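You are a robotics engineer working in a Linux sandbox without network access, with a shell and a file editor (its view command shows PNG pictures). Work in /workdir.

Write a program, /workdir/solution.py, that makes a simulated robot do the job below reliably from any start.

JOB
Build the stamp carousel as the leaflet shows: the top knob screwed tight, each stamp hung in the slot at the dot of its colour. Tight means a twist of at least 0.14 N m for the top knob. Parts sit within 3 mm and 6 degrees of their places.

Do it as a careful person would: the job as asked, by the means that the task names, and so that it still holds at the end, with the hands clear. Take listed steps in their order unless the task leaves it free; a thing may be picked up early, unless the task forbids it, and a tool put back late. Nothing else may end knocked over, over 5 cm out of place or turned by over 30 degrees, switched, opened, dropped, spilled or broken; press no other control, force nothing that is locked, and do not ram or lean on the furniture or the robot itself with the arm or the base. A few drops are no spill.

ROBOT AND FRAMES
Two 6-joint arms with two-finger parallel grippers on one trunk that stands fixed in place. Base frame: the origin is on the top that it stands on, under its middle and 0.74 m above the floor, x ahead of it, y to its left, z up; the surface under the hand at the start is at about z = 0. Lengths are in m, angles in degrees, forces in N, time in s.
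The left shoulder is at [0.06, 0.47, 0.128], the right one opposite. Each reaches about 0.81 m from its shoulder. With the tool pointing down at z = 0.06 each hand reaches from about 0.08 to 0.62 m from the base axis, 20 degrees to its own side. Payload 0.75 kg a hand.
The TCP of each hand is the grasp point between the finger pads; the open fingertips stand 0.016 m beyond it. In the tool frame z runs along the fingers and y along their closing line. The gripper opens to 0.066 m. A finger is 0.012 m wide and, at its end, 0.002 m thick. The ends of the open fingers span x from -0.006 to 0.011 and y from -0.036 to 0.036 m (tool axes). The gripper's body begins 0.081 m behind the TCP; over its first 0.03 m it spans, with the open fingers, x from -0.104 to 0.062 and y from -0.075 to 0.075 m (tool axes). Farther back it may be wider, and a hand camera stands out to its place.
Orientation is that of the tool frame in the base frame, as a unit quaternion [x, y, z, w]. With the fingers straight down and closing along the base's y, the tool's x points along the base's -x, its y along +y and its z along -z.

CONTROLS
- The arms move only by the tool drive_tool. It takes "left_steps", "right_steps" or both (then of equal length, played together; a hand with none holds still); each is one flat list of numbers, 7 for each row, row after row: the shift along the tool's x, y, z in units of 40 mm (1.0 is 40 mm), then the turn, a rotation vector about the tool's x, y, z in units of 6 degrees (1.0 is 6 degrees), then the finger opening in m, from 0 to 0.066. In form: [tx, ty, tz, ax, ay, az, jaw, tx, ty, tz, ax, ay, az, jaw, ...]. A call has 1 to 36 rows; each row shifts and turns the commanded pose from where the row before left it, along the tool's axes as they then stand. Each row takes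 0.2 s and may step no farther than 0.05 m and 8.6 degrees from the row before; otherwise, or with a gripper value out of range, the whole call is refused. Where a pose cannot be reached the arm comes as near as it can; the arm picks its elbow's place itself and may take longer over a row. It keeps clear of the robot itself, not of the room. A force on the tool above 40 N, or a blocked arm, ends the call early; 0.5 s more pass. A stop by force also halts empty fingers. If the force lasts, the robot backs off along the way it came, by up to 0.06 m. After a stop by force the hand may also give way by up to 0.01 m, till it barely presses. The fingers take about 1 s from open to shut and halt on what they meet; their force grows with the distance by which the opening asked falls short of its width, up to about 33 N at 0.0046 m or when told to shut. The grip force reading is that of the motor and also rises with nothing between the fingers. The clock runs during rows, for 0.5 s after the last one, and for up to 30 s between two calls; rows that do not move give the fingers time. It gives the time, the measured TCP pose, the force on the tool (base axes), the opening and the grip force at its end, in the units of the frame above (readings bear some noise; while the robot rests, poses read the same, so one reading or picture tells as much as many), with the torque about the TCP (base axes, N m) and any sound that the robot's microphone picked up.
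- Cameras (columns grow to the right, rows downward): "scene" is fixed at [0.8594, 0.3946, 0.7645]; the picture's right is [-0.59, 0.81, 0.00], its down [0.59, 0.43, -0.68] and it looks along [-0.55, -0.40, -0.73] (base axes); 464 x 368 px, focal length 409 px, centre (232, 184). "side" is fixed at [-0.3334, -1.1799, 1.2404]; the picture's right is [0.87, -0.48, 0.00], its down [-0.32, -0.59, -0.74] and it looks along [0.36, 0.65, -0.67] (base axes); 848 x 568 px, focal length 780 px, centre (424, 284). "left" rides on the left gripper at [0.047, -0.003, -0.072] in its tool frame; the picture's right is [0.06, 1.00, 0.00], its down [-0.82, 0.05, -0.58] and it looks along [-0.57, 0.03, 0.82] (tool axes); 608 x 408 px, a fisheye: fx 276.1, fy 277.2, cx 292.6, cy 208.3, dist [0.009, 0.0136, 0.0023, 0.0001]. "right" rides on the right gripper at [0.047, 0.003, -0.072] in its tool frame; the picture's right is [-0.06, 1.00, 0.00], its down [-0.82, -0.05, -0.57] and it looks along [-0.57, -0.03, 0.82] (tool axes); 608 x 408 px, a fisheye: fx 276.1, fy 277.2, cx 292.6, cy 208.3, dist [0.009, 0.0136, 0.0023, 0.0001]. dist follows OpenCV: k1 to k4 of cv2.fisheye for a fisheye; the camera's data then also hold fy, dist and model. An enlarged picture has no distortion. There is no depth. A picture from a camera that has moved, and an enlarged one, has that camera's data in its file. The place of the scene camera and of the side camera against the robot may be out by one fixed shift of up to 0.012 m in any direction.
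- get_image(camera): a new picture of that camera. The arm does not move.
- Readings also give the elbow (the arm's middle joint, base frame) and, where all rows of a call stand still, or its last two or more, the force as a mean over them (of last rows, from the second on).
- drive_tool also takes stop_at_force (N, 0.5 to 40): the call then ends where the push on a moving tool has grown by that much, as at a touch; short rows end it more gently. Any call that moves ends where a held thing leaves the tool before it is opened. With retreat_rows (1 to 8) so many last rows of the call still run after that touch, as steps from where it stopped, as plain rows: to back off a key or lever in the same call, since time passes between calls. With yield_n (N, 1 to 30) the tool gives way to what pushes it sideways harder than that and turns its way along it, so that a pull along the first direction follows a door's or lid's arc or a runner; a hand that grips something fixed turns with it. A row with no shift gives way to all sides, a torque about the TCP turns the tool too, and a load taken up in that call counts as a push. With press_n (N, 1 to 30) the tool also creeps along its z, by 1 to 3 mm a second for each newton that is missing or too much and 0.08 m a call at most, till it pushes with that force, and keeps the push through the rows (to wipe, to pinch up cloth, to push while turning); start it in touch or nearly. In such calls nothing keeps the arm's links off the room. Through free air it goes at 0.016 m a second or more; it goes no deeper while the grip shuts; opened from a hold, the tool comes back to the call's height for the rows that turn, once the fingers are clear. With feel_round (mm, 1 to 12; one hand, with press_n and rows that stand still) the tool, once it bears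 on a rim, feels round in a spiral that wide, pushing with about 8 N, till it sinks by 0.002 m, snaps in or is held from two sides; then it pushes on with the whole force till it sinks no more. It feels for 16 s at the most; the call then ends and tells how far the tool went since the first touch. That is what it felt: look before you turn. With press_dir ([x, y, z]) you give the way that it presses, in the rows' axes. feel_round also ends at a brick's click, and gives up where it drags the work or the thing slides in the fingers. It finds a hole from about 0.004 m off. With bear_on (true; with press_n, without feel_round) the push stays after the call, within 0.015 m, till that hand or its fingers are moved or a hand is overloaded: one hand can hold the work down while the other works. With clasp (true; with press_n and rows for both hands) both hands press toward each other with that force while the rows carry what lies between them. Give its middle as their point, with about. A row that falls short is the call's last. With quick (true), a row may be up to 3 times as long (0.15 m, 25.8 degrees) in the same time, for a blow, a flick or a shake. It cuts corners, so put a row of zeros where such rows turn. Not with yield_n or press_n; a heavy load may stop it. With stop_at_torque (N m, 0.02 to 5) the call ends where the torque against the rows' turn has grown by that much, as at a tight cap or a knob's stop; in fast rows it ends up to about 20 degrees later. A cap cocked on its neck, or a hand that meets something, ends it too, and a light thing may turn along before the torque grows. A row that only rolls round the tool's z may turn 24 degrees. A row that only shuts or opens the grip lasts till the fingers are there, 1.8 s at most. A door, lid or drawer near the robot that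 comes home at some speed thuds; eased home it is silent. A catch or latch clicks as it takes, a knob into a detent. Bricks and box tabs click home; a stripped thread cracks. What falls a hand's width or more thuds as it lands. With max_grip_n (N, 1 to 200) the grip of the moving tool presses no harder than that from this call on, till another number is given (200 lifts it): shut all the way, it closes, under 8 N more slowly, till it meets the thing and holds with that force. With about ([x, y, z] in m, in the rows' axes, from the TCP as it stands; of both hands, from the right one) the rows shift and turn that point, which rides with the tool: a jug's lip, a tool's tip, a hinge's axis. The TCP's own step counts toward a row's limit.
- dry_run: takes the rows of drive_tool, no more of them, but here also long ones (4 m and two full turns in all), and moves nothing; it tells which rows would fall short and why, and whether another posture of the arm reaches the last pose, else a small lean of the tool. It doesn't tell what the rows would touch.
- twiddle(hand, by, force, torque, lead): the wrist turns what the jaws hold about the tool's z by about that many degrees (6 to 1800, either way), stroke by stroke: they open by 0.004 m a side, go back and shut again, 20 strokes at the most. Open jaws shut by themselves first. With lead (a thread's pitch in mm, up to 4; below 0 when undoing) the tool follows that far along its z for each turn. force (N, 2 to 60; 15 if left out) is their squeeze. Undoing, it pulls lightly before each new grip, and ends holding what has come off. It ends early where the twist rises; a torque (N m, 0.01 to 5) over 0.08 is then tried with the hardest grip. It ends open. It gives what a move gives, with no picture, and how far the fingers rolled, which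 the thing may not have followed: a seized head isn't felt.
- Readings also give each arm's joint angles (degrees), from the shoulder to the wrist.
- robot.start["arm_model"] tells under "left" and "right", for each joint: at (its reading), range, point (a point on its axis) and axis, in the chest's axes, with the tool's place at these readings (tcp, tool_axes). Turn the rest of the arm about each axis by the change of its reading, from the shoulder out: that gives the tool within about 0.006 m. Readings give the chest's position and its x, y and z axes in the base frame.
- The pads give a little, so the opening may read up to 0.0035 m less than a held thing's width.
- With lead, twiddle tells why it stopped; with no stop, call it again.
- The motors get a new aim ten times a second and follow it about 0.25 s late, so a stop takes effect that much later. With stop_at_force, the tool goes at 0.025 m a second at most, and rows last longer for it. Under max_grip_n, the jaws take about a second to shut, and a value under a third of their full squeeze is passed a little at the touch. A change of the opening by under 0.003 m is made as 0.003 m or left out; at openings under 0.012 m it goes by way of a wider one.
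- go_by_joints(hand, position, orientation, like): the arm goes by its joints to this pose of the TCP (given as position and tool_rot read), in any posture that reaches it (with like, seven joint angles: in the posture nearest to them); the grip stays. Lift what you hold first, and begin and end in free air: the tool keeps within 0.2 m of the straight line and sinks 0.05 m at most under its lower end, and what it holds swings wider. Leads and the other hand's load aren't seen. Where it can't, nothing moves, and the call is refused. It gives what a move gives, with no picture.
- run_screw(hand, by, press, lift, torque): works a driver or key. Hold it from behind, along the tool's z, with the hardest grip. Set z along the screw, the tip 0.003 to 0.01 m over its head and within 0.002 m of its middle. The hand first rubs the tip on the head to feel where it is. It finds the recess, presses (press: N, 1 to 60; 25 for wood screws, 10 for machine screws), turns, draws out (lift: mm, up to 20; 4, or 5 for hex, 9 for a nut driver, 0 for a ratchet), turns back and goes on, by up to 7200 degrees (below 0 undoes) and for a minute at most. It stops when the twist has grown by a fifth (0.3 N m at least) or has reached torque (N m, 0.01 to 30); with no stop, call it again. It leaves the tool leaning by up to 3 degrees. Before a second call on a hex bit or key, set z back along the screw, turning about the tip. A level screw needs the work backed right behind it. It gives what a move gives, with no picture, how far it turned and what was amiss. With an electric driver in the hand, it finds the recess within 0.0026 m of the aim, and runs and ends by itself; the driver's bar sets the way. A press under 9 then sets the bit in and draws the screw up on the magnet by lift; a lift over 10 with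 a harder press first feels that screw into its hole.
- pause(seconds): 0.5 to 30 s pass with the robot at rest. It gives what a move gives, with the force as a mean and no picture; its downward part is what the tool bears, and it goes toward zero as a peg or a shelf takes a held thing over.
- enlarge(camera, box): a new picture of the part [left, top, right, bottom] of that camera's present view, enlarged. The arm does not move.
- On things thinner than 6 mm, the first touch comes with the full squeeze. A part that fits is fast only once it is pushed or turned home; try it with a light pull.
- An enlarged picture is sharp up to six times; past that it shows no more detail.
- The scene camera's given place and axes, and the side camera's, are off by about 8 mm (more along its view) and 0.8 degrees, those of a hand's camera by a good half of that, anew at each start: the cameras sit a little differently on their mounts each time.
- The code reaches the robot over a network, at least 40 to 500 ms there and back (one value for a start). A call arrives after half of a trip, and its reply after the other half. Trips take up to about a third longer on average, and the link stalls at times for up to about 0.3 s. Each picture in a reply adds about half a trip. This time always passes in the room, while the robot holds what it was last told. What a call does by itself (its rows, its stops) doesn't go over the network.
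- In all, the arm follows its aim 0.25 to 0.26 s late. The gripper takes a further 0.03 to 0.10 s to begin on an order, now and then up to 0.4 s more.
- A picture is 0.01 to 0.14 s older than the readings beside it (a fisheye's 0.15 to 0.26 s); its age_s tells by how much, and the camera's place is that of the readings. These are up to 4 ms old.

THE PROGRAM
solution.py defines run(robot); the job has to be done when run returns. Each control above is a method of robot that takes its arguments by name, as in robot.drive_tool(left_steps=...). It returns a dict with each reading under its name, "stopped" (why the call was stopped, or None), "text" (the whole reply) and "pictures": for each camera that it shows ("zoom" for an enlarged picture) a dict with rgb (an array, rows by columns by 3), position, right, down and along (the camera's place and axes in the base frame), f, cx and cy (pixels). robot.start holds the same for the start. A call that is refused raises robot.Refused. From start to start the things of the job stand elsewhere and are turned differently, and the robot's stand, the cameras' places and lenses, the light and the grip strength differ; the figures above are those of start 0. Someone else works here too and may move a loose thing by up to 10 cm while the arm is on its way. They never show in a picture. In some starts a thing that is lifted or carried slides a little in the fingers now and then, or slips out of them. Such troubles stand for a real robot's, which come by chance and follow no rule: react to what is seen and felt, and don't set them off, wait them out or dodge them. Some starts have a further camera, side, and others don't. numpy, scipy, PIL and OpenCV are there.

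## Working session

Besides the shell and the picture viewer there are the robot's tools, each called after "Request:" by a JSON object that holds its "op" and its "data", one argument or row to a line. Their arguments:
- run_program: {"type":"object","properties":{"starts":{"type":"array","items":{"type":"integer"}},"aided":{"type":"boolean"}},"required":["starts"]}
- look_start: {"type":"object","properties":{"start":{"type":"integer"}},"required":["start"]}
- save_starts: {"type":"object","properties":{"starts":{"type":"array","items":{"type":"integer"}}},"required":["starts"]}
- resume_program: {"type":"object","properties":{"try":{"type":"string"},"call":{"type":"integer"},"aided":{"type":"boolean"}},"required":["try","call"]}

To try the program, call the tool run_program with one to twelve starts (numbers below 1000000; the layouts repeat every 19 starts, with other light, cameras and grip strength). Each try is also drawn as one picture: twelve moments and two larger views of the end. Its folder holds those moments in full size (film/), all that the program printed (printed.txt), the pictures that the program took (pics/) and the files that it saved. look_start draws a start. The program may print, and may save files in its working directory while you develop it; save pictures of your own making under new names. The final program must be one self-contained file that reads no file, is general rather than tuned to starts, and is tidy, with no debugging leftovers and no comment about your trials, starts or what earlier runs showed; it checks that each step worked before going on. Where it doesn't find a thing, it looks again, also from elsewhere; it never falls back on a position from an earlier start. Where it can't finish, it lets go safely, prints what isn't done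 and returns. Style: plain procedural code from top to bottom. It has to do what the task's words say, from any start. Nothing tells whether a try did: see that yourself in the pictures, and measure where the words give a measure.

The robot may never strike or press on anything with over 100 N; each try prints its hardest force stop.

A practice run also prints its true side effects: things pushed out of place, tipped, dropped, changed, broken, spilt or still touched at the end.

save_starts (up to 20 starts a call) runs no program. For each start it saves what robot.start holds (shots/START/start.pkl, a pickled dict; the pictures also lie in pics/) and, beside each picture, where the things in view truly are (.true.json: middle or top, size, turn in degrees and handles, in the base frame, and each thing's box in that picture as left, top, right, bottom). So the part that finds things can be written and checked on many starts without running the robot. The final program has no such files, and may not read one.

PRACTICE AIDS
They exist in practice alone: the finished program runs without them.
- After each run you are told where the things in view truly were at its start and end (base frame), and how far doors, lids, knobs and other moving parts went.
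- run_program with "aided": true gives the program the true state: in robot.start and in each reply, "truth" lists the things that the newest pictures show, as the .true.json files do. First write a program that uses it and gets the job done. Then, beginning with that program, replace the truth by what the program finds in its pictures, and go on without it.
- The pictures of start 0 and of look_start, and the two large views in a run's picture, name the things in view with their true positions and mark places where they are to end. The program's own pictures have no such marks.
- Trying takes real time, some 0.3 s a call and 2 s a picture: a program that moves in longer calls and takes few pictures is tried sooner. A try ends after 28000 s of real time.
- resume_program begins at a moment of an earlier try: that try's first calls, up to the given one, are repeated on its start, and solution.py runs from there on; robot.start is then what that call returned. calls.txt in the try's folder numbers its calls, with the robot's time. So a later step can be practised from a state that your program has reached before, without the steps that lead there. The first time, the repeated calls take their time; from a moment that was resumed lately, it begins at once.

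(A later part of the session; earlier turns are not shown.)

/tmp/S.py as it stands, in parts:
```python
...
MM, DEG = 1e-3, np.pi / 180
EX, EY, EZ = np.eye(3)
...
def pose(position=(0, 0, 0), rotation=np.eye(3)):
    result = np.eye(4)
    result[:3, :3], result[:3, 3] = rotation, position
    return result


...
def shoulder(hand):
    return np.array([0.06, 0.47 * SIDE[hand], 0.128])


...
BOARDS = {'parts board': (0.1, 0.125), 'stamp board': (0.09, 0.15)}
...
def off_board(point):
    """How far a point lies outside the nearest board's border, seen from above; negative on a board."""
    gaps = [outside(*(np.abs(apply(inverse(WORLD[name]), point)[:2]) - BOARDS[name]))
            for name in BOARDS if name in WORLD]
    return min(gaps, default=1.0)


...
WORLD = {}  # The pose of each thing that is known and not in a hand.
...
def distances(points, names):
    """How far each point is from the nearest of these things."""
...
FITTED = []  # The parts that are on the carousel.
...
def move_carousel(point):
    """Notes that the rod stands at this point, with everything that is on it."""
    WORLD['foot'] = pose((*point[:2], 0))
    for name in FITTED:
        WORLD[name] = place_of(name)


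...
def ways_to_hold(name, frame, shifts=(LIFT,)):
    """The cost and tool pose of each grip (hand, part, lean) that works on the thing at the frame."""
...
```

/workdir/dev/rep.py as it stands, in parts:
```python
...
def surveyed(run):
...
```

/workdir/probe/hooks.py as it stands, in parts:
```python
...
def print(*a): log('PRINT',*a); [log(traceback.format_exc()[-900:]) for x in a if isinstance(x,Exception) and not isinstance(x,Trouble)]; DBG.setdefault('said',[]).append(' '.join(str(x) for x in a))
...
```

```bash
cd /workdir && cat src/k_*.py src/l_*.py
```

```text
# ---------------------------------------------------------------- taking and setting down

def look_at(robot, hand, name, frame):
    if name in ('foot', 'plate'):
        return look(robot, hand)
    radius, height = SECTIONS[kind(name)].max(0)
    return look_closely(robot, hand, middle(name, frame), 1.15 * np.hypot(radius, height / 2) + 0.008)


def find_again(robot, hand, name):
    """Looks at a thing from near by and notes where it is."""
    view = look_at(robot, hand, name, WORLD[name])
    if name in STAMPS and is_on_carousel(name):
        frame = fit('head', WORLD[name], [view], (4, 4, 2), 0.3, WIDE)
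        found = recognised(name, frame, [view], 'head')
    else:
        merit, frame = refine(name, WORLD[name], [view])
        edges = quality(None, frame, [view], name)
        found = merit > 0.35 or edges > 0.68
        if edges < 0.6 and name not in PERCHES:
            leaning = tumbled(name, WORLD[name], [view])
            if quality(None, leaning, [view], name) > max(0.6, edges + 0.15) and quality(name, leaning, [view]) > 0.32:
                found, frame = True, settled(name, leaning)
        if not found:
            merit, frame = find(plan_of([view], middle(name, WORLD[name])[:2] + [[-0.06], [0.06]]), name)
            found = merit > 0.5
    if not found:
        del WORLD[name]
        raise Trouble('the %s is not where it was' % title(name))
    WORLD[name] = frame


def approach(robot, hand, name, tool):
    """Brings the open fingers round a thing, looking at it on the way. Tells whether it lies as it seemed to."""
    travel(robot, hand, tool @ pose(-EZ * STAND_OFF))
    for distance in (0.024, 0.008):
        before = WORLD[name]
        find_again(robot, hand, name)
        shift, tilt = middle(name, WORLD[name]) - middle(name, before), np.cross(before[:3, 2], WORLD[name][:3, 2])
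        centre = pose(middle(name, before))
        moved = nudge(centre, np.r_[shift, tilt]) @ inverse(centre) @ tool
        as_it_seemed = np.linalg.norm(shift) < 0.007 and WORLD[name][:3, 2] @ before[:3, 2] > 0.985
        if not as_it_seemed or joints_for(hand, moved) is None:
            slide(robot, hand, tool @ pose(-EZ * STAND_OFF), 0.025)
            return False
        tool = moved
        slide(robot, hand, tool @ pose(-EZ * distance))
    settle(robot, hand, tool, 1.5 * MM)
    return True


def shut(robot, hand):
    """Shuts the fingers and tells whether they stand as wide as the part, less the tenth by which the grip gives."""
    set_jaw(robot, hand, 0.0)
    return abs(ARMS[hand]['width'] - 0.9 * 2 * GRIPS[ARMS[hand]['part']][1]) < 4 * MM


def still_held(hand):
    """Whether the fingers stand more than half as wide as the part that they took."""
    return ARMS[hand]['width'] > GRIPS[ARMS[hand]['part']][1]


def slips(hand):
    """Poses in the tool's frame to which the load may have slid or turned between the pads."""
    arm = ARMS[hand]
    pads = pose(apply(arm['held'], EZ * GRIPS[arm['part']][0]))
    spins = (0, -8, 8, -16, 16, 23) if arm['load'] == 'plate' else (0,)
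    tips = (0,) if arm['load'] == 'plate' else (0, -9, 9, -20, 20)
    return [pose(shift) @ pads @ turn(EY * tip * DEG) @ inverse(pads) @ arm['held'] @ turn(EZ * spin * DEG)
            for shift in np.array([(0, 0, 0), (0, 0, 5), (5, 0, 0), (-5, 0, 0)]) * MM for tip in tips for spin in spins]


def load_view(robot, hand):
    """A picture of the load, placed in the tool's frame."""
    name = ARMS[hand]['load']
    if not still_held(hand):
        raise Trouble('the %s is not in the fingers' % title(name))
    return dict(look_at(robot, hand, name, frame_of(name)), camera=ARMS[hand]['mount'])


def measure_load(robot, hand):
    """Measures how the thing sits in the fingers, and tells whether it could be made out."""
    arm, view = ARMS[hand], load_view(robot, hand)

    def fitted(start):
        frame = fit(arm['load'], start, [view], (2, 0.7, 2), (2, 4, 4), (*NARROW, 0.5))
        return edge_support(view, arm['load'], frame)[0], evidence(arm['load'], frame, [view]), frame

    support, explained, held = fitted(arm['held'])
    if support < 0.75:
        better = [slip for slip in map(fitted, slips(hand)) if slip[0] > support + 0.13 and slip[1] > 1.1 * explained]
        support, explained, held = max(better, key=lambda slip: slip[0] * slip[1], default=(support, explained, held))
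    if support > 0.35:
        arm['held'] = held
    return support > 0.35


def check_load(robot, hand):
    if not measure_load(robot, hand):
        raise Trouble('the %s sits badly in the fingers' % title(ARMS[hand]['load']))


def make_ready(robot, hand, opening):
    """Makes this the working hand, with the other one out of its way."""
    park(robot, other_hand(hand))
    synchronise(robot, hand)
    ARMS[hand].update(jaw=opening, busy=True)
    ARMS[other_hand(hand)]['busy'] = False


def grasp(robot, name, grip, tool):
    """Takes hold of a thing, unless it turns out to lie otherwise than it seemed. Tells whether it did."""
    hand, part, _ = grip
    arm = ARMS[hand]
    arm['part'] = part
    make_ready(robot, hand, opening_for(part))
    if not approach(robot, hand, name, tool):
        return False
    held = inverse(tool_now(hand)) @ WORLD[name]
    caught = shut(robot, hand)
    arm.update(load=name, source=WORLD.pop(name), held=pose(-EY * apply(held, EZ * GRIPS[part][0])) @ held)
    if not caught:
        let_go(robot, hand)
        raise Trouble('the fingers missed the ' + title(name))
    return True


def grasp_from_above(robot, name, most_lean):
    """Takes a part that is on the carousel, and returns the hand."""
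    ways = ways_to_hold(name, WORLD[name], [EZ * 0.008])
    grip = cheapest(ways, {grip: way for grip, way in ways.items() if abs(grip[2]) <= most_lean})[1]
    if grip is None or not grasp(robot, name, grip, ways[grip][1]):
        raise Trouble('the %s cannot be taken where it is' % title(name))
    return grip[0]


def back_off(robot, hand):
    set_jaw(robot, hand, opening_for(ARMS[hand]['part']))
    slide(robot, hand, tool_now(hand) @ pose(-EZ * STAND_OFF), 0.025)


def let_go(robot, hand):
    arm = ARMS[hand]
    WORLD[arm['load']] = frame_of(arm['load'])
    arm.update(load=None, way_out=None)
    back_off(robot, hand)


def aligned(hand, tool, frame):
    """The pose nearest to this one in which the tool holds its load along the frame's axis, at its origin."""
    load = tool @ ARMS[hand]['held']
    return pose(frame[:3, 3]) @ turn(np.cross(load[:3, 2], frame[:3, 2])) @ pose(-load[:3, 3]) @ tool


def put_down(robot, hand, rest):
    arm = ARMS[hand]
    tool = best_pose(hand, arm['load'], arm['part'], rest, arm['held'])[1]
    if tool is None:
        raise Trouble('the %s cannot be put down in this grip' % title(arm['load']))
    travel(robot, hand, pose(LIFT) @ tool)
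    measure_load(robot, hand)
    tool = aligned(hand, tool, rest)
    slide(robot, hand, pose(EZ * 0.005) @ tool)
    slide(robot, hand, pose(-EZ * 0.7 * MM) @ tool, learn=False)
    let_go(robot, hand)


def shove(robot, name):
    """Pushes a thing that no grip reaches into the open, with the fingertips."""
    way = None if is_on_carousel(name) else best_shove(name)
    if way is None:
        return
    hand, start, end = way
    make_ready(robot, hand, SHOVE_JAW)
    travel(robot, hand, start @ pose(-EZ * STAND_OFF))
    settle(robot, hand, start, 2 * MM)
    feel_along(robot, hand, end)
    slide(robot, hand, tool_now(hand) @ pose(-EZ * STAND_OFF))


def bring(robot, name):
    """Takes the part, by as many new grips as it needs, and returns the hand that holds it ready."""
    for _ in range(8):
        grip, tool, rest = next_carry(name)
        if grip is None:
            shove(robot, name)
            del WORLD[name]
            raise Trouble('no grip reached the ' + title(name))
        hand = grip[0]
        if grasp(robot, name, grip, tool):
            slide(robot, hand, pose(LIFT) @ tool_now(hand))
            check_load(robot, hand)
            if rest is None:
                return hand
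            put_down(robot, hand, rest)
    raise Trouble('the %s does not come into a good grip' % title(name))


# ---------------------------------------------------------------- the steps of the leaflet

STROKE = 280 * DEG
TIGHT, WRIST_FRICTION = 0.14, 0.07  # N m


def spot_cost(spot):
    """How ill a spot suits the carousel: both hands should reach it, with room all round for hanging stamps."""
    names = [name for name in WORLD if name != 'foot' and name not in FITTED and name not in BOARDS]
    way = np.linspace(WORLD['foot'][:3, 3], spot, 12)
    gaps = np.minimum(distances(way + EZ * 0.01, names) - 0.01, [off_board(point) for point in way])
    around = min(distances(spot + np.outer([0.02, 0.06, 0.1], EZ), names))
    right, left = (np.linalg.norm((spot - shoulder(hand))[:2]) for hand in ('right', 'left'))
    shortfalls = np.array([0.12 - around, 0.228 - np.linalg.norm(spot), right - 0.465, 0.7 * (left - 0.545)])
    return np.inf if gaps.min() < min(gaps[0], 0.07) else np.linalg.norm(np.maximum(shortfalls, 0))


def set_foot(robot):
    """Slides the foot, with most of its weight taken, to where both hands can work on it."""
    spots = [np.array([x, y, 0]) for x in np.arange(0.18, 0.36, 0.005) for y in np.arange(-0.12, 0.08, 0.005)]
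    spot = min(spots, key=lambda spot: spot_cost(spot) + 0.01 * np.linalg.norm(spot - WORLD['foot'][:3, 3]))
    if spot_cost(WORLD['foot'][:3, 3]) <= spot_cost(spot) + 0.012:
        return
    ways = ways_to_hold('foot', WORLD['foot'])
    grip = cheapest(ways, ways_to_hold('foot', pose(spot)))[1]
    if grip is None:
        return
    if not grasp(robot, 'foot', grip, ways[grip][1]):
        raise Trouble('the foot has moved')
    hand = grip[0]
    start = tool_now(hand)
    end = pose(spot - frame_of('foot')[:3, 3]) @ start
    for tool in (pose(EZ * 0.016) @ start, pose(EZ * 0.016) @ end, end):
        slide(robot, hand, tool, 0.008, learn=False)
    let_go(robot, hand)
    move_carousel(WORLD['foot'][:3, 3])
    check_carousel(robot, hand)


def rod_lookouts(hand, over):
    """Two tool poses near this one from which the rod's tip shows past the load and the fingers, at a wide angle."""
    arm, spheres, spots = ARMS[hand], carried_spheres(hand), []
    view = dict(arm['lens'], hand=hand, q=arm['q'], width=arm['width'])
    place_camera(view)
    view['clear'] = cv2.erode(without(view, [arm['load']])['clear'], np.ones((17, 17), np.uint8))
    for gap in (0.018, 0.03, 0.045, 0.065):
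        for shift in ring(HULLS[arm['load']][:, 0].max() + gap, -0.045 * (arm['load'] == 'plate'), 48)[0]:
            q, view['camera'] = joints_for(hand, pose(shift) @ over), pose(shift) @ over @ arm['mount']
            sight = unit(apply(WORLD['foot'], EZ * ROD_TIP) - view['camera'][:3, 3])
            can_rise = joints_for(hand, pose((*shift[:2], 0.015)) @ over) is not None
            if q is not None and can_rise and sight @ view['camera'][:3, 2] > 0.55 and \
                    shown_edges(view, 'tip', WORLD['foot'])[3] == 1 and room(hand, q, spheres, WORLD) > 0.01:
                cramped = max(0, 1 - room(hand, q, spheres, all_but('foot', *FITTED)) / 0.05)
                spots.append((shift, sight, np.linalg.norm(shift) + 0.03 * strain(q) + 0.2 * cramped))
    if len(spots) < 2:
        raise Trouble('the rod cannot be seen past the ' + arm['load'])

    def cost(pair):
        shifts, sights, efforts = zip(*pair)
        return 0.06 / (np.linalg.norm(np.cross(*sights)) + 0.01) + 0.4 * np.linalg.norm(sum(shifts)) + sum(efforts)

    tools = [pose(shift) @ over for shift, _, _ in min(combinations(spots, 2), key=cost)]
    return sorted(tools, key=lambda tool: np.linalg.norm((tool - tool_now(hand))[:3, 3]))


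def find_rod(robot, hand, over):
    """Looks at the rod's tip from two sides and returns where it is."""
    views = []
    for tool in rod_lookouts(hand, over):
        travel(robot, hand, tool)
        view = look_closely(robot, hand, apply(WORLD['foot'], EZ * 0.16), 0.018)
        views.append(without(view, [ARMS[hand]['load']]))
    fits = [fit('tip', pose(shift) @ WORLD['foot'], views, (3, 3, 2), 0.01, (*NARROW, 0.4, 0.3))
            for shift in np.vstack([np.zeros(3), np.eye(3), -np.eye(3)]) * 2 * MM]
    frame = max(fits, key=lambda frame: quality('tip', frame, views))
    if quality('tip', frame, views) < 0.5:
        raise Trouble('the rod is not where it was')
    move_carousel(frame[:3, 3])
    return apply(frame, EZ * ROD_TIP)


def hover_over_rod(robot, hand):
    """Brings the load over the rod, and returns the tool's pose there and the rod's tip."""
    arm = ARMS[hand]
    tool = threading_pose(hand, arm['load'], arm['held'])[1]
    if tool is None:
        raise Trouble('the %s cannot be fitted in this grip' % arm['load'])
    tip = pose(find_rod(robot, hand, aligned(hand, tool, pose(apply(WORLD['foot'], EZ * (ROD_TIP + 0.02))))))
    travel(robot, hand, pose(EZ * 0.016) @ aligned(hand, tool, tip))
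    check_load(robot, hand)
    slide(robot, hand, pose(EZ * 0.008) @ aligned(hand, tool, tip))
    arm['way_out'] = pose(EZ * 0.02) @ aligned(hand, tool, tip)
    return tool, tip


def load_height(hand):
    return frame_of(ARMS[hand]['load'])[2, 3]


def catch_rod(robot, hand, tool, tip):
    """Lowers the load until its bore takes the rod; where it sits on the tip, it is tried again a little aside."""
    for aside in [np.zeros(3)] * 2 + list(ring(1.2 * MM, 0, 7)[0][[0, 3, 6, 2, 5, 1, 4]]):
        settle(robot, hand, pose(aside + EZ * 0.003) @ aligned(hand, tool, tip), 0.8 * MM)
        slide(robot, hand, pose(aside - EZ * 0.007) @ aligned(hand, tool, tip), 0.004, learn=False)
        check_load(robot, hand)
        if load_height(hand) < tip[2, 3] - 0.0032:
            return
        slide(robot, hand, pose(aside + EZ * 0.007) @ aligned(hand, tool, tip), learn=False)
    raise Trouble('the %s does not go over the rod' % ARMS[hand]['load'])


def lower_on_rod(robot, hand, tool, tip, height, enough):
    """Lowers the load along the rod toward a height, until it is low enough.

    Where it catches, the hand feels round; where it is wedged, it is eased up and set straight."""
    arm = ARMS[hand]
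    for _ in range(5):
        if load_height(hand) < enough:
            break
        feel_along(robot, hand, aligned(hand, tool, pose((*tip[:2, 3], height))))
        check_load(robot, hand)
        caught_at = load_height(hand)
        if caught_at < enough:
            break
        send(robot, hand, [arm['aim']] * 3, press_n=5, feel_round=2, press_dir=(-tool_now(hand)[2, :3]).tolist())
        synchronise(robot, hand)
        check_load(robot, hand)
        if load_height(hand) < min(caught_at - 0.008, THREAD_END - 0.003):
            tip[:2, 3] = frame_of(arm['load'])[:2, 3]
        elif load_height(hand) >= enough:
            settle(robot, hand, aligned(hand, tool, pose((*tip[:2, 3], load_height(hand) + 0.003))), 0.8 * MM)
    if load_height(hand) >= enough:
        raise Trouble('the %s sticks on the rod' % arm['load'])


def inspect(robot, hand, name):
    """Looks at a part that has been let go on the carousel, and counts it as fitted if it is in its place."""
    if name != 'plate':
        check_carousel(robot, hand)
    note_part(name, [look_at(robot, hand, name, WORLD[name])])


def thread_on(robot, name):
    """Slips a part over the rod and lowers it onto the one below."""
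    hand = bring(robot, name)
    tool, tip = hover_over_rod(robot, hand)
    catch_rod(robot, hand, tool, tip)
    lower_on_rod(robot, hand, tool, tip, THREAD_END - 0.008, THREAD_END - 0.0025)
    lower_on_rod(robot, hand, tool, tip, SEATS[name] - 0.002, SEATS[name] + 0.006)
    let_go(robot, hand)
    inspect(robot, hand, name)


def roll(robot, hand, angle, pace, **options):
    """Turns the tool about its own z, by about pace a row."""
    arm, count = ARMS[hand], int(abs(angle) / pace) + 1
    arm['order'] = arm['order'] - np.eye(6)[5] * SIDE[hand] * angle
    arm['aim'] = arm['aim'] @ turn(EZ * angle)
    reply = drive(robot, hand, [[0, 0, 0, 0, 0, angle / count / (6 * DEG), arm['jaw']]] * count, **options)
    if reply['stopped']:
        synchronise(robot, hand)
    return reply


def stroke_left(hand):
    """How far the wrist can still turn clockwise."""
    return STROKE / 2 + SIDE[hand] * ARMS[hand]['q'][5]


def find_knob(robot, hand):
    """Measures where the knob stands on the rod."""
    view = look_at(robot, hand, 'knob', WORLD['knob'])
    frame = fit('knob', level(WORLD['knob'], WORLD['knob'][2, 3]), [view], (6, 6, 3), 0.3, (*WIDE, 0.5))
    if not recognised('knob', frame, [view]):
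        raise Trouble('the knob is not where it was')
    WORLD['knob'] = level(frame, frame[2, 3])
    move_carousel(frame[:3, 3])


def regrip_knob(robot, hand):
    """Winds the open fingers back and shuts them on the knob, right over the rod and bearing lightly on it."""
    set_jaw(robot, hand, opening_for('knob'))
    roll(robot, hand, stroke_left(hand) - STROKE, 23 * DEG)
    find_knob(robot, hand)
    ARMS[hand]['held'] = hold('knob', 0)
    goal = aligned(hand, tool_now(hand), WORLD['knob'])
    for _ in range(8):
        if np.all(np.abs((inverse(goal) @ tool_now(hand))[:3, 3]) < np.array([0.6, 1.0, 2.0]) * MM):
            break
        slide(robot, hand, goal)
    if not shut(robot, hand):
        raise Trouble('the fingers missed the knob')
    slide(robot, hand, pose(-EZ * 0.003) @ tool_now(hand), learn=False)


def tighten(robot, hand):
    """Runs the knob down stroke by stroke and then twists it tight."""
    for _ in range(16):
        resists = roll(robot, hand, stroke_left(hand), 8 * DEG, stop_at_torque=0.1)['stopped']
        regrip_knob(robot, hand)
        if resists and WORLD['knob'][2, 3] < SEATS['knob'] + 2 * MM:
            twist = 0
            for _ in range(9):
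                twist = max(twist, roll(robot, hand, 5 * DEG, DEG)[hand + '_torque'][2])
                if twist > TIGHT + 2 * WRIST_FRICTION:
                    break
            if twist > TIGHT + WRIST_FRICTION:
                return
    raise Trouble('the knob does not come tight')


def screw_on(robot, name):
    """Sets the knob on the rod, unless it is there already, and screws it tight."""
    if is_on_carousel(name):
        hand = grasp_from_above(robot, name, 0)
    else:
        hand = bring(robot, name)
        catch_rod(robot, hand, *hover_over_rod(robot, hand))
    WORLD[name] = frame_of(name)
    ARMS[hand].update(load=None, way_out=None)
    tighten(robot, hand)
    FITTED.append(name)
    back_off(robot, hand)
    check_carousel(robot, hand)


def along_slot(hand, tool, slot, out, rise):
    """The tool's pose that holds the stamp so far outside and above the place in a slot."""
    place = place_of(slot)
    return pose(place[:3, 0] * out + EZ * rise) @ aligned(hand, tool, place)


def look_in_slot(robot, hand, slot):
    """Measures the plate and the held stamp, of which only the head shows while its neck is in a slot."""
    arm = ARMS[hand]
    view = load_view(robot, hand)
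    held = fit('head', arm['held'], [view], (2, 0.7, 2), 0.3, (*NARROW, 0.5))
    if edge_support(view, 'head', held)[0] < 0.5:
        raise Trouble('the %s stamp has slipped in the fingers' % arm['load'])
    arm['held'] = held
    check_carousel(robot, hand)
    arm['way_out'] = along_slot(hand, tool_now(hand), slot, SLOT_RUN, SLOT_RISE)


def enter_slot(robot, hand, slot):
    """Brings the held stamp's neck into a slot."""
    arm = ARMS[hand]
    tool = hanging_pose(hand, arm['load'], place_of(slot), arm['held'])[1]
    if tool is None:
        raise Trouble('the %s stamp cannot be hung in this grip' % arm['load'])
    travel(robot, hand, along_slot(hand, tool, slot, SLOT_RUN, SLOT_RISE))
    check_load(robot, hand)
    check_carousel(robot, hand)
    outer, near, inner = (along_slot(hand, tool, slot, out, SLOT_RISE) for out in (SLOT_RUN, 0.028, 0.004))
    if np.linalg.norm((outer - tool_now(hand))[:3, 3]) > 0.02:
        raise Trouble('the carousel has moved')
    arm['way_out'] = outer
    slide(robot, hand, near, 0.007)
    slide(robot, hand, inner, 0.007, learn=False)


def turn_plate(robot, hand, angle):
    """Turns the plate by the neck of the held stamp."""
    if angle != 0:
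        spins = [WORLD['foot'] @ turn(EZ * angle * f) @ inverse(WORLD['foot'])
                 for f in eased(4 + int(abs(angle) / (3 * DEG)))]
        path = [joints_for(hand, spin @ tool_now(hand)) for spin in spins]
        if any(q is None for q in path):
            raise Trouble('the %s hand cannot turn the plate' % hand)
        run_path(robot, hand, path, False)
        WORLD['plate'], ARMS[hand]['way_out'] = spins[-1] @ WORLD['plate'], spins[-1] @ ARMS[hand]['way_out']
        move_carousel(WORLD['foot'][:3, 3])


def leave(robot, hand):
    """Takes the load back out of the carousel."""
    if ARMS[hand]['way_out'] is not None:
        slide(robot, hand, ARMS[hand]['way_out'], learn=False)
        ARMS[hand]['way_out'] = None


def reach_slot(robot, hand, name):
    """Brings the held stamp's neck into its slot. A slot that is not handy is turned nearer by way of another."""
    for _ in range(7):
        _, slot, angle = next_turn(hand, name, ARMS[hand]['held'])
        enter_slot(robot, hand, slot)
        turn_plate(robot, hand, angle)
        if slot == name:
            return
        look_in_slot(robot, hand, slot)
        leave(robot, hand)
    raise Trouble('the plate does not turn')


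def hang(robot, name):
    """Hangs a stamp in the slot at its dot. One that hangs badly is set right."""
    if is_on_carousel(name):
        hand = grasp_from_above(robot, name, 45 * DEG)
        ARMS[hand]['way_out'] = along_slot(hand, tool_now(hand), name, SLOT_RUN, SLOT_RISE)
        slide(robot, hand, pose(EZ * 0.006) @ tool_now(hand), learn=False)
    else:
        hand = bring(robot, name)
        reach_slot(robot, hand, name)
    for _ in range(4):
        look_in_slot(robot, hand, name)
        if (inverse(place_of(name)) @ frame_of(name) @ pose(EZ * HEAD_UNDERSIDE))[0, 3] < 0.7 * MM:
            break
        slide(robot, hand, along_slot(hand, tool_now(hand), name, -1.2 * MM, 0.005), 0.007, learn=False)
    slide(robot, hand, along_slot(hand, tool_now(hand), name, -0.8 * MM, -0.5 * MM), 0.007, learn=False)
    let_go(robot, hand)
    inspect(robot, hand, name)
```

```bash
cd /workdir && cat src/m_*.py src/h_*.py; cat dev/rep.py; for d in runs/063_start*; do echo "== $d"; cat $d/printed.txt; done
```

```text
# ---------------------------------------------------------------- the job

ATTEMPTS = 7


def lower_and_let_go(robot, hand):
    """Lowers the load right where it is, until it bears on something."""
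    tool = tool_now(hand)
    feel_along(robot, hand, pose(-EZ * apply(tool, carried_spheres(hand)[:, :3])[:, 2].min()) @ tool)
    let_go(robot, hand)


def set_aside(robot, hand):
    """Puts the load down on the nearest free spot that its grip allows, or where it came from."""
    arm = ARMS[hand]
    name = arm['load']
    if name != 'foot':
        measure_load(robot, hand)
        spots = sorted(free_spots(name), key=lambda spot: np.linalg.norm(spot - tool_now(hand)[:3, 3]))
        rests = [pose(spot) for spot in spots] + [arm['source']]
        if name != 'plate':
            rests += [lying_at(name, spot, heading) for spot in spots[:4] for heading in np.arange(8) * 45 * DEG]
        for rest in rests:
            tool = best_pose(hand, name, arm['part'], rest, arm['held'])[1]
            if tool is not None and route(hand, pose(LIFT) @ tool):
                put_down(robot, hand, rest)
                return
    lower_and_let_go(robot, hand)


def free_hands(robot):
    """Backs out of the work, puts down what is held and takes both hands out of the way."""
    for hand, arm in ARMS.items():
        if arm['load'] and not (shut(robot, hand) or still_held(hand)):
            arm.update(load=None, way_out=None)
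        if arm['jaw'] == 0 and not arm['load']:
            set_jaw(robot, hand, opening_for(arm['part']))
            slide(robot, hand, raised(hand, tool_now(hand), tool_now(hand)[2, 3] + 0.03))
        leave(robot, hand)
        if arm['load']:
            set_aside(robot, hand)
        park(robot, hand)


def view_from_above(robot, hand):
    """A picture of the whole carousel, placed by its plate, or None."""
    park(robot, other_hand(hand))
    ARMS[hand]['jaw'] = OPEN
    outward = unit((WORLD['foot'][:3, 3] - shoulder(hand)) * [1, 1, 0])
    for back, height, pitch in ((0.075, 0.27, 15), (0.1, 0.25, 8), (0.13, 0.24, 0), (0.17, 0.24, -8)):
        path = route(hand, pointing_down(apply(WORLD['foot'], EZ * height) - back * outward,
                                         np.arctan2(outward[1], outward[0]), pitch * DEG))
        if path:
            run_path(robot, hand, path, True)
            view = look_closely(robot, hand, WORLD['plate'][:3, 3], 0.095)
            plate = locate_carousel(WORLD['plate'], [view])
            if plate is not None:
                return without(dict(view, camera=WORLD['plate'] @ inverse(plate) @ view['camera']), ['dish', 'knob'])
    return None


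def check_stamps(robot):
    """Looks down on the carousel from both sides; a stamp that has left its place no longer counts as fitted."""
    unchecked = [name for name in STAMPS if name in FITTED]
    for hand in sorted(SIDE, key=lambda hand: not ARMS[hand]['busy']):
        view = view_from_above(robot, hand) if unchecked else None
        for name in [name for name in unchecked if view and edge_support(view, 'head', place_of(name))[1] > 0.95]:
            unchecked.remove(name)
            FITTED.remove(name)
            note_part(name, [view])


def carry_out(robot, name):
    """Does the leaflet's step for one part. After a mishap it frees the hands, looks again and starts afresh."""
    step = hang if name in STAMPS else screw_on if name == 'knob' else thread_on
    for attempt in range(ATTEMPTS):
        try:
            if attempt or name not in WORLD or 'foot' not in WORLD or any(arm['jaw'] == 0 for arm in ARMS.values()):
                free_hands(robot)
                look_again(robot, name, attempt)
            if 'plate' not in FITTED and (attempt or not FITTED) and not is_on_carousel(name):
                set_foot(robot)
            if name not in FITTED:
                step(robot, name)
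            if name in FITTED:
                return True
            print('The %s is not in its place yet.' % name)
        except Exception as trouble:
            print('Trying again:', trouble)
    return False


def get_ready(robot):
    for hand in SIDE:
        set_up_arm(robot, hand)
    for attempt in range(3):
        try:
            WORLD.clear()
            raise_hands(robot)
            survey(robot, attempt)
            return
        except Exception as trouble:
            print('Trying again:', trouble)
    raise Trouble('the table cannot be surveyed')


def build(robot):
    get_ready(robot)
    if not all(carry_out(robot, name) for name in STACK):
        return
    hung = STAMPS
    for _ in range(3):
        hung = [name for name in hung if name in FITTED or carry_out(robot, name)]
        if any(arm['jaw'] == 0 for arm in ARMS.values()):
            free_hands(robot)
        check_stamps(robot)
        if all(name in FITTED for name in hung):
            return


def run(robot):
    for stage in (build, free_hands):
        try:
            stage(robot)
        except Exception as trouble:
            print('Stopped:', trouble)
    undone = [name for name in STACK + STAMPS if name not in FITTED]
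    print('Not fitted: ' + ', '.join(undone) if undone else 'The carousel is built.')
# ---------------------------------------------------------------- looking round

# Tool x, y (toward the arm's own side), z, yaw and pitch for a look over one half of the table.
LOOKOUTS = ((0.17, 0.09, 0.31, -20, 0), (0.24, 0.17, 0.25, -55, 0), (0.31, 0.22, 0.31, -95, 0),
            (0.34, 0.33, 0.31, -90, 20), (0.36, 0.30, 0.31, -165, 20), (0.24, 0.34, 0.31, 0, 20),
            (0.32, 0.20, 0.31, 70, 15))


def lookout(hand, x, y, z, yaw, pitch):
    return pointing_down((x, y * SIDE[hand], z), yaw * SIDE[hand] * DEG, pitch * DEG)


def parking_pose(hand):
    return lookout(hand, 0.27, 0.43, 0.31, -20, 0)


def park(robot, hand):
    if np.linalg.norm((tool_now(hand) - parking_pose(hand))[:3, 3]) > 0.03:
        if route(hand, parking_pose(hand)) is None:
            slide(robot, hand, pose(EZ * 0.03) @ tool_now(hand))
        travel(robot, hand, parking_pose(hand))


def bend_elbow(robot, hand):
    """A straight elbow may fold backward if the tool is just drawn in, so the arm swings up and then curls down."""
    arm = ARMS[hand]
    for change in np.array([(0, -24, 0, 0, -30, 0), (0, 10, 18, 0, 26, 0)]) * DEG:
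        send(robot, hand, [links(hand, q)[2] for q in swing_path(hand, arm['q'], arm['q'] + change)])


def raise_hands(robot):
    for hand, arm in ARMS.items():
        if arm['q'][2] < JOINT_LOW[2]:
            bend_elbow(robot, hand)
        drawn_in = pose((shoulder(hand) - arm['aim'][:3, 3]) * [0.2, 0.2, 0]) @ arm['aim']
        send(robot, hand, [raised(hand, drawn_in, 0.3)])
        synchronise(robot, hand)
    for hand in SIDE:
        park(robot, hand)


def look_round(robot, hand, variation):
    """Pictures of the hand's half of the table; each variation takes them from other places."""
    park(robot, other_hand(hand))
    ARMS[hand]['jaw'] = OPEN
    views, shift = [], np.array([0.04, -0.04, 0, 25, 5]) * (0, 1, -1)[variation % 3]
    for spot in LOOKOUTS:
        path = route(hand, lookout(hand, *(spot + shift)))
        if path:
            run_path(robot, hand, path, True)
            views.append(look(robot, hand))
    park(robot, hand)
    return views


def survey(robot, variation):
    """Calibrates both arms and finds everything on the table."""
    views = []
    for hand in SIDE:
        own = look_round(robot, hand, variation)
        calibrate_mount(hand, own)
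        for view in own:
            place_camera(view)
        learn_table_colour(hand, own)
        views += own
    large = calibrate_roughly(views)
    find_all(views, ['foot'])
    for hand in SIDE:
        learn_table_colour(hand, views)
    find_all(views, SEARCH_ORDER)
    calibrate_finely(views, large)
    for name in WORLD:
        WORLD[name] = refine(name, WORLD[name], best_views(views, name, WORLD[name]))[1]
    if 'plate' in WORLD:
        read_dots(views)


def review(views, current):
    """Checks each thing against new pictures and looks for those that have gone; current is the part in work."""
    base = base_part()
    if 'foot' in WORLD and locate_carousel(WORLD[base], views) is None:
        guesses = candidates(plan_of(views, TABLE_AREA), base, 4)
        if not any(locate_carousel(guess, best_views(views, base, guess)) is not None for guess in guesses):
            return False
    if 'foot' in WORLD and current != 'foot' and current not in FITTED and (current in STACK or 'plate' in FITTED):
        note_part(current, best_views(views, current, place_of(current)))
    for name in [name for name in STACK + STAMPS if name in WORLD and name not in FITTED and not is_on_carousel(name)]:
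        showing = best_views(views, name, WORLD[name])
        if showing and np.linalg.norm(showing[0]['camera'][:2, 3] - WORLD[name][:2, 3]) < 0.25:
            merit, WORLD[name] = refine(name, WORLD[name], showing)
            if merit < 0.3:
                del WORLD[name]
    missing = [name for name in SEARCH_ORDER if name not in WORLD]
    find_all(views, missing, current if len({view['hand'] for view in views}) == len(SIDE) else None)
    if 'plate' in WORLD and 'plate' not in FITTED and not is_on_carousel('plate') and 'plate' in missing:
        read_dots(views)
    return all(name in WORLD for name in ('foot', current))


def look_again(robot, current, variation):
    """Seeks the carousel and the part with the hand that worked last and, unless that does at once, with both."""
    hand = max(SIDE, key=lambda hand: ARMS[hand]['busy'])
    views = look_round(robot, hand, variation)
    if variation < 2 and review(views, current):
        return
    if not review(views + look_round(robot, other_hand(hand), variation), current):
        raise Trouble('the %s cannot be found' % ('carousel' if current in WORLD else title(current)))


"""offline replay of an unaided run's fisheye pictures"""
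from dev.lib import *
import json,os
def pic(f):
    d=json.load(open(f[:-4]+'.json')); d['rgb']=cv2.imread(f)[...,::-1]; return d
def fish(run,a,b):
    return [(int(f.split('/')[-1].split('_')[0]),f.split('_')[-1][:-4],f) for f in sorted(glob.glob(rundir(run)+'/pics/*.png')) if f.split('_')[-1][:-4] in SIDE and a<=int(f.split('/')[-1].split('_')[0])<=b]
def view(h,f,width=OPEN):
    p=pic(f); ARMS[h]['q']=ideal_joints(h,given_camera(p)@inverse(ARMS[h]['given_mount'])); ARMS[h]['width']=width; return make_view(h,p)
def surveyed(run):
    n=run.split('start')[1]; c=f'/tmp/sv_{run}.pkl'
    if os.path.exists(c):
        a,w,s=pickle.load(open(c,'rb')); ARMS.update(a); WORLD.clear(); WORLD.update(w); SLOTS.update(s); return
    class R: start=pickle.load(open(f'/workdir/shots/{n}/start.pkl','rb'))
    for h in SIDE: set_up_arm(R,h)
    fs=fish(run,1,99)
    S.look_round=lambda r,h,v=0:[view(h,f) for _,hh,f in [x for x in fs if x[1]==h][:7]]
    S.survey(None,0); pickle.dump((ARMS,WORLD,SLOTS),open(c,'wb'))
== runs/063_start276
The carousel is built.
== runs/063_start277
The carousel is built.
== runs/063_start278
The carousel is built.
== runs/063_start279
The carousel is built.
== runs/063_start280
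The carousel is built.
== runs/063_start281
The carousel is built.
== runs/063_start282
Trying again: no grip reached the bearing
The carousel is built.
== runs/063_start283
The carousel is built.
== runs/063_start284
The carousel is built.
== runs/063_start285
Trying again: stopped in row 5 (left hand): the held thing left the tool; the commanded pose is now the measured one
Trying again: the knob is not where it was
Trying again: the blue stamp sits badly in the fingers
The carousel is built.
```

```bash
cd /workdir && cat src/e_find.py; ls runs/063_start282 runs/063_start285; cat runs/063_start282/*.json 2>/dev/null | head -c 1500
```

```text
# ---------------------------------------------------------------- finding things

CELL, LAYER = 0.002, 0.006
TABLE_AREA = np.array([(0.04, -0.62), (0.72, 0.62)])
PERCHES = {'foot': (0.06, 0.014), 'plate': (0.078, PLATE_THICKNESS)}  # Radius and top of what a part can land on.
SEARCH_ORDER = ('leaflet', *BOARDS, 'foot', 'plate', 'dish', 'knob', 'collar', 'blue', 'green', 'purple', 'red',
                'yellow', 'orange', 'white', 'bearing', 'brown', 'column')


def plan_of(views, area, floor=0.0):
    """A map of the area, for things that rest at about the floor's height. It is filled in layer by layer."""
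    x, y = (np.arange(low, high, CELL) for low, high in np.transpose(area))
    return dict(views=views, floor=floor, cells=np.dstack(np.meshgrid(x, y)), layers={}, paints={})


def layer_of(plan, index):
    """Edge directions and tints at one height. Only what is at this height agrees between the views."""
    if index not in plan['layers']:
        rows, columns = plan['cells'].shape[:2]
        sparse = cv2.resize(plan['cells'], (columns // 4, rows // 4), interpolation=cv2.INTER_LINEAR)
        points = np.dstack([sparse, np.full(sparse.shape[:2], plan['floor'] + index * LAYER)])
        total, weights = np.zeros((rows, columns, 8), np.float32), 0.02
        for view in plan['views']:
            sight = view['camera'][:3, 3] - points
            steepness = (unit(sight)[..., 2] ** 2 * 0.3 / np.linalg.norm(sight, axis=2)) ** 2
            spots = cv2.resize(np.dstack([project(view, points), steepness]).astype(np.float32), (columns, rows))
            weight = (sample(view['clear'], spots[..., :2]) * spots[..., 2])[..., None]
            total[..., :2] += weight * grain(sample(view['lab'], spots[..., :2]), 0.7, 1.2)
            total[..., 2:] += weight * tints(view, spots[..., :2])
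            weights = weights + weight
        plan['layers'][index] = cv2.GaussianBlur(total / weights, (0, 0), 0.8).astype(np.float16)
    return plan['layers'][index]


def stances(name):
    """The ways in which a thing can rest, as poses over the origin."""
    def spun(frame, step, end, start=0):
        return [turn(EZ * angle * DEG) @ frame for angle in np.arange(start, end, step)]

    if name == 'leaflet':
        return spun(pose(), 2, 31, -30)
    if name in BOARDS:
        return spun(pose(), 3, 46, -45)
    if name == 'foot':
        return [pose()]
    rest = pose(EZ * BOARD_TOP / 2)
    if name == 'plate':
        return spun(pose(EZ * SEATS[name]) if name in FITTED else rest, 5, 45)
    radius, height = SECTIONS[kind(name)].max(0)
    result = [rest]
    if name not in EITHER_WAY_UP:
        result.append(rest @ pose(EZ * height) @ turn(EX * np.pi))
    slope = 4 * DEG if name in STAMPS else 0
    lying = pose(EZ * (radius + 2 * MM)) @ turn(EY * (np.pi / 2 + slope)) @ pose(-EZ * height / 2)
    return result + spun(lying, 12, 180 if name in EITHER_WAY_UP else 360)


def gathered(image, points, values):
    """For each cell, the sum over the points around it of the image times the point's value."""
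    cells = np.round(points[:, :2] / CELL).astype(int)
    half = np.abs(cells).max()
    kernel = np.zeros((2 * half + 1, 2 * half + 1), np.float32)
    np.add.at(kernel, (cells[:, 1] + half, cells[:, 0] + half), values)
    return cv2.filter2D(image.astype(np.float32), -1, kernel, borderType=cv2.BORDER_CONSTANT)


def likeness(plan, name, stance):
    """For each cell, how well the map matches the thing resting there."""
    points, tangents = outline(name, apply(inverse(stance), np.array([0.01, 0.0, 1.0])), CELL / 2)
    points, tangents = apply(stance, points), tangents @ stance[:3, :3].T
    flat = np.abs(tangents[:, 2]) < 0.5
    points, values = points[flat], doubled(unit(np.cross(tangents[flat], EZ))) / flat.sum()
    layers = np.round(points[:, 2] / LAYER).astype(int)
    score = sum(gathered(layer_of(plan, index)[..., c], points[layers == index], values[layers == index, c])
                for index in np.unique(layers) for c in (0, 1))
    if name in PAINTS:
        points = apply(stance, patch(name))
        index = round(points[:, 2].mean() / LAYER)
        if (name, index) not in plan['paints']:
            plan['paints'] = {(name, index): paint_match(name, layer_of(plan, index)[..., 2:])}
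        score *= 0.2 + 0.8 * gathered(plan['paints'][name, index], points, 1 / len(points))
    return score


def free_cells(plan, name):
    """The cells in which to seek a thing: a loose one within reach of a hand that looked, and not inside another."""
    points = np.dstack([plan['cells'], np.full(plan['cells'].shape[:2], plan['floor'] + 0.014)]).reshape(-1, 3)
    free = np.ones(len(points), bool)
    if name in STACK + STAMPS and name not in FITTED:
        hands = {view['hand'] for view in plan['views']}
        free = np.min([np.linalg.norm((points - shoulder(hand))[:, :2], axis=1) for hand in hands], axis=0) < 0.64
        free &= robot_distances(points) > -0.01
        free[free] = distances(points[free], all_but(name, *BOARDS)) > 2 * MM
    return free.reshape(plan['cells'].shape[:2])


def candidates(plan, name, count):
    """The most likely poses of a thing: so many upright, and as many lying or upside down if it can rest so."""
    result, free = [], free_cells(plan, name)
    for upward in (1, 0, -1):
        ways = [stance for stance in stances(name) if round(stance[2, 2]) == upward]
        if ways:
            scores = np.array([likeness(plan, name, stance) for stance in ways])
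            best = scores.max(0) * free
            for _ in range(count):
                row, column = np.unravel_index(best.argmax(), best.shape)
                spot = pose((*plan['cells'][row, column], plan['floor']))
                result.append(spot @ ways[scores[:, row, column].argmax()])
                cv2.circle(best, (int(column), int(row)), 10, -1, -1)
    return result


def best_views(views, name, frame):
    """The few views that show most of the thing, and from nearest."""
    merits = [shown_edges(view, name, frame)[3] / np.linalg.norm(view['camera'][:3, 3] - frame[:3, 3]) ** 3
              for view in views]
    return [views[i] for i in np.argsort(merits)[::-1][:5] if merits[i] > 0.25 * max(merits)]


def off_board(point):
    """How far a point lies outside the nearest board's border, seen from above; negative on a board."""
    gaps = [outside(*(np.abs(apply(inverse(WORLD[name]), point)[:2]) - BOARDS[name]))
            for name in BOARDS if name in WORLD]
    return min(gaps, default=1.0)


def perches_under(name, frame):
    """Which of the foot and the plate a small thing lies over."""
    offsets = {perch: middle(name, frame) - WORLD[perch][:3, 3] for perch in PERCHES if perch in WORLD}
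    return [perch for perch, (x, y, z) in offsets.items()
            if name not in PERCHES and z > 0 and np.hypot(x, y) < PERCHES[perch][0]]


def resting(name, frame, support):
    """The nearest pose in which a thing rests on a level support."""
    radius, height = SECTIONS[kind(name)].max(0)
    centre, axis = middle(name, frame), frame[:3, 2]
    if not is_lying(frame):
        rise, level_axis = height / 2, EZ * np.sign(axis[2])
    elif name in STAMPS:
        rise, level_axis = 0.0135, unit(unit(axis * [1, 1, 0]) - 0.07 * EZ)
    else:
        rise, level_axis = radius, unit(axis * [1, 1, 0])
    return pose((*centre[:2], support + rise)) @ turn(np.cross(axis, level_axis)) @ pose(rotation=frame[:3, :3]) \
        @ pose(-EZ * height / 2)


def settled(name, frame):
    """The pose made level if it leans too little to be propped on a board's edge, and kept out of what bears it."""
    radius, height = SECTIONS[kind(name)].max(0)
    centre = middle(name, frame)
    if not is_lying(frame) and centre[2] < 0.06 and np.linalg.norm(frame[:2, 2]) < 0.6 * BOARD_TOP / (2 * radius):
        frame = resting(name, frame, centre[2] - height / 2)
    downhill = unit(frame[2, 2] * frame[:3, 2] - EZ)
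    lowest = np.array([apply(frame, EZ * z) + r * downhill for r, z in SECTIONS[kind(name)]])
    depths = [BOARD_TOP * (off_board(point) < -4 * MM) - point[2] for point in lowest]
    return pose(EZ * max(0, *depths, *-distances(lowest, perches_under(name, frame)))) @ frame


def variants(name, frame):
    """Poses to start a fit from, each with the spreads of its place and its tilt: level ones, then propped ones."""
    radius, height = SECTIONS[kind(name)].max(0)
    centre = pose(middle(name, frame))
    if is_mounted(name, frame):
        return [(frame, (4, 4, 4), (4, 4, 4))]
    frames = [frame] + [flipped(name, frame)] * (name in ('dish', 'knob') and not is_lying(frame))
    if centre[2, 3] > 0.06 or perches_under(name, frame):
        return [(f, (10, 10, 3), (6, 6, 10)) for f in frames]
    gap = off_board(centre[:3, 3])
    result = [(resting(name, resting(name, f, 0), BOARD_TOP * (gap < 5 * MM)), (20, 20, 1.5), (0.7, 0.7, 10))
              for f in frames]
    if -6 * MM < gap < 4 * MM + max(radius, is_lying(frame) * height / 2):
        if name in ('bearing', 'dish', 'knob') and not is_lying(frame):
            frames += [centre @ turn(lean) @ inverse(centre) @ resting(name, f, BOARD_TOP / 2)
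                       for f in frames for lean in ring(20 * DEG, 0, 5)[0]]
        result += [(f, (20, 20, 4), (10, 10, 10)) for f in frames]
    return result


def bore_darkness(frame, views, length=0.0):
    """How much darker the mouth of a bore looks than the face around it, at whichever end each view sees."""
    total, weights = 0.0, 0.02
    for view in views:
        eye = apply(inverse(frame), view['camera'][:3, 3])
        end = length * (eye[2] > length / 2)
        points = np.vstack([ring(radius, end, 8)[0] for radius in (1.5 * MM, 6.7 * MM)])
        shades = tints(view, project(view, apply(frame, points)))[:, :3]
        weight = unit(eye - EZ * end)[2] ** 2
        total, weights = total + weight * (np.median(shades[8:]) - np.median(shades[:8])), weights + weight
    return total / weights


def streaks(frame, views):
    """How much more the picture is streaked along the column within its outline than beside it."""
    total, axis = 0.0, apply(frame, line(EZ * 0.006, EZ * 0.054, 0.004)[0])
    for view in views:
        across = unit(np.cross(frame[:3, 2], view['camera'][:3, 3] - frame[:3, 3]))
        points = axis[:, None] + np.outer(np.arange(-18, 19, 2) * MM, across)
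        pixels = project(view, points)
        normals = unit(project(view, points + 1e-4 * frame[:3, 2]) - pixels)[..., ::-1] * [1, -1]
        strength = (sample(view['grain'], pixels) * doubled(normals)).sum(-1).mean(0)
        total += strength[4:-4].mean() - np.r_[strength[:3], strength[-3:]].mean()
    return total / max(len(views), 1)


def refine_column(guess, views):
    """The mirroring column has a faint outline and false edges, so its streaks and its dark bore count too."""
    def merit(frame):
        darkness = np.clip(bore_darkness(frame, views, 0.06), 0, 0.8)
        return quality('column', frame, views) + (0.5 * streaks(frame, views) + 0.1 * darkness - 0.1 if is_lying(frame)
                                                  else 0.5 * darkness - 0.15)

    centre, side = pose(middle('column', guess)), np.cross(EZ, guess[:3, 2])
    frames = [fit('column', start, views, shift, tilt, reaches) for start, shift, tilt in variants('column', guess)
              for reaches in (WIDE, NARROW)]
    if is_lying(guess) and max(quality('column', frame, views) for frame in frames) > 0.18:
        for aside, angle in product(np.arange(-12, 13, 3) * MM, np.array([-7, 0, 7]) * DEG):
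            moved = pose(side * aside) @ centre @ turn(EZ * angle) @ inverse(centre) @ guess
            start, shift, tilt = variants('column', moved)[0]
            frames.append(fit('column', start, views, shift, tilt, (3, *NARROW)))
    frame = max(frames, key=lambda frame: merit(frame) - 0.1 * (0.05 < abs(frame[2, 2]) < 0.995))
    return merit(frame), settled('column', frame)


def refine(name, guess, views):
    """The quality and the pose of the best fit of a resting thing that is near the guess."""
    if name == 'column':
        return refine_column(guess, views)
    if name not in STACK + STAMPS:
        frames = [fit(name, guess, views, (20, 20, 0.5), (0.2, 0.2, 5), reaches) for reaches in (WIDE, NARROW)]
        return max(((quality(name, frame, views), frame) for frame in frames), key=lambda pair: pair[0])
    fits = [(fit(name, start, views, shift, tilt, reaches), 0.9 if tilt[0] > 1 and is_lying(guess) else 1)
            for start, shift, tilt in variants(name, guess) for reaches in (WIDE, NARROW)]
    frames = [frame for frame, _ in sorted(fits, key=lambda pair: -pair[1] * evidence(name, pair[0], views))]
    if name == 'knob' and any(frame[2, 2] < -0.5 for frame in frames):
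        boss_up = bore_darkness(next(frame for frame in frames if frame[2, 2] < -0.5), views) > 0.25
        frames.sort(key=lambda frame: (frame[2, 2] < 0) != boss_up)
    return quality(name, frames[0], views), settled(name, frames[0])


def tumbled(name, guess, views):
    """The best fit of a thing that lies about where the guess does, but may lean any way."""
    centre = pose(EZ * SECTIONS[kind(name)][:, 1].max() / 2)
    leans = np.vstack([ring(tilt, 0, 1 + int(10 * np.sin(tilt)))[0] for tilt in np.linspace(0, np.pi, 9)])
    frames = [fit(name, guess @ centre @ turn(lean) @ inverse(centre), views, 10, 15, (12, *WIDE)) for lean in leans]
    return max(frames, key=lambda frame: evidence(name, frame, views))


def find(plan, name):
    """The quality and the pose of the best fit of a thing in the mapped area."""
    fits = [refine(name, guess, best_views(plan['views'], name, guess))
            for guess in candidates(plan, name, 2 if name in PAINTS and name != 'column' else 5)]
    return max(fits, key=lambda pair: pair[0])


def find_all(views, names, needed=None):
    """Enters these things in WORLD as far as the views show them. For the needed one, a faint likeness will do."""
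    past_carousel = [without(view, FITTED) for view in views]
    plan = plan_of(past_carousel, TABLE_AREA)
    for name in names:
        WORLD.pop(name, None)
    for name in sorted(names, key=SEARCH_ORDER.index):
        fits = [find(plan, name)]
        if fits[0][0] < 0.45 and name in STACK + STAMPS and name != 'plate':
            for perch in PERCHES.keys() & WORLD.keys():
                area, top = WORLD[perch][:2, 3] + [[-0.112], [0.112]], WORLD[perch][2, 3] + PERCHES[perch][1]
                fits.append(find(plan_of(views if perch in FITTED else past_carousel, area, top - BOARD_TOP / 2), name))
        merit, frame = max(fits, key=lambda pair: pair[0])
        if merit > (0.15 if name == needed else 0.3):
            WORLD[name] = frame


runs/063_start282:
calls.txt
film
film.png
pics
printed.txt
solution.py

runs/063_start285:
calls.txt
film
film.png
pics
printed.txt
solution.py
```

```bash
cd /workdir && cat > t109.py <<'EOF'
from dev.rep import *
run='063_start282'; surveyed(run)
WORLD['foot']=pose((.214,-.023,0)); FITTED.append('column'); move_carousel(WORLD['foot'][:3,3])
f0=WORLD['bearing'].copy()
print('off board', off_board(f0[:3,3])/MM, 'shoulder dist', np.linalg.norm((f0[:3,3]-shoulder('left'))[:2]))
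for n in WORLD:
    if n!='bearing' and n not in BOARDS: print(n,(WORLD[n][:3,3]/MM).round(), distances(f0[None,:3,3],[n])/MM)
for dz in (0,.2,.4,.6,.8,1.2,2):
    WORLD['bearing']=pose(EZ*dz*MM)@f0
    print(dz,{(g[0][0],round(g[2]/DEG)):round(float(w[0]),1) for g,w in ways_to_hold('bearing',WORLD['bearing']).items()})
EOF
python t109.py
```

```text
off board -1.8589968625237763 shoulder dist 0.31238626092714644
leaflet [559.  11.  -0.] [182.46]
foot [214. -23.   0.] [372.34]
plate [259. 252.   8.] [86.34]
dish [ 337. -343.    8.] [699.75]
knob [ 318. -419.   10.] [785.47]
collar [230. 380.   8.] [120.43]
blue [ 274. -316.    8.] [689.89]
green [ 274. -141.    8.] [517.17]
purple [ 354. -257.    8.] [626.1]
red [ 354. -199.    8.] [567.95]
yellow [ 425. -293.   16.] [665.41]
orange [ 235. -258.    8.] [638.6]
white [ 274. -199.    8.] [574.59]
brown [ 354. -141.    9.] [509.99]
column [214. -23.  20.] [421.54]
0 {}
0.2 {('l', 0): 0.0, ('l', 15): 0.0, ('l', 28): 0.0, ('l', 42): 0.0}
0.4 {('l', 0): 0.0, ('l', -15): 0.0, ('l', 15): 0.0, ('l', -28): 0.1, ('l', 28): 0.0, ('l', -42): 0.5, ('l', 42): 0.0}
0.6 {('l', 0): 0.0, ('l', -15): 0.0, ('l', 15): 0.0, ('l', -28): 0.1, ('l', 28): 0.0, ('l', -42): 0.5, ('l', 42): 0.0}
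0.8 {('l', 0): 0.0, ('l', -15): 0.0, ('l', 15): 0.0, ('l', -28): 0.1, ('l', 28): 0.0, ('l', -42): 0.5, ('l', 42): 0.0, ('l', -55): 1.2}
1.2 {('l', 0): 0.0, ('l', -15): 0.0, ('l', 15): 0.0, ('l', -28): 0.1, ('l', 28): 0.0, ('l', -42): 0.5, ('l', 42): 0.0, ('l', -55): 1.2}
2 {('l', 0): 0.0, ('l', -15): 0.0, ('l', 15): 0.0, ('l', -28): 0.1, ('l', 28): 0.0, ('l', -42): 0.5, ('l', 42): 0.0, ('l', -55): 1.2}
```

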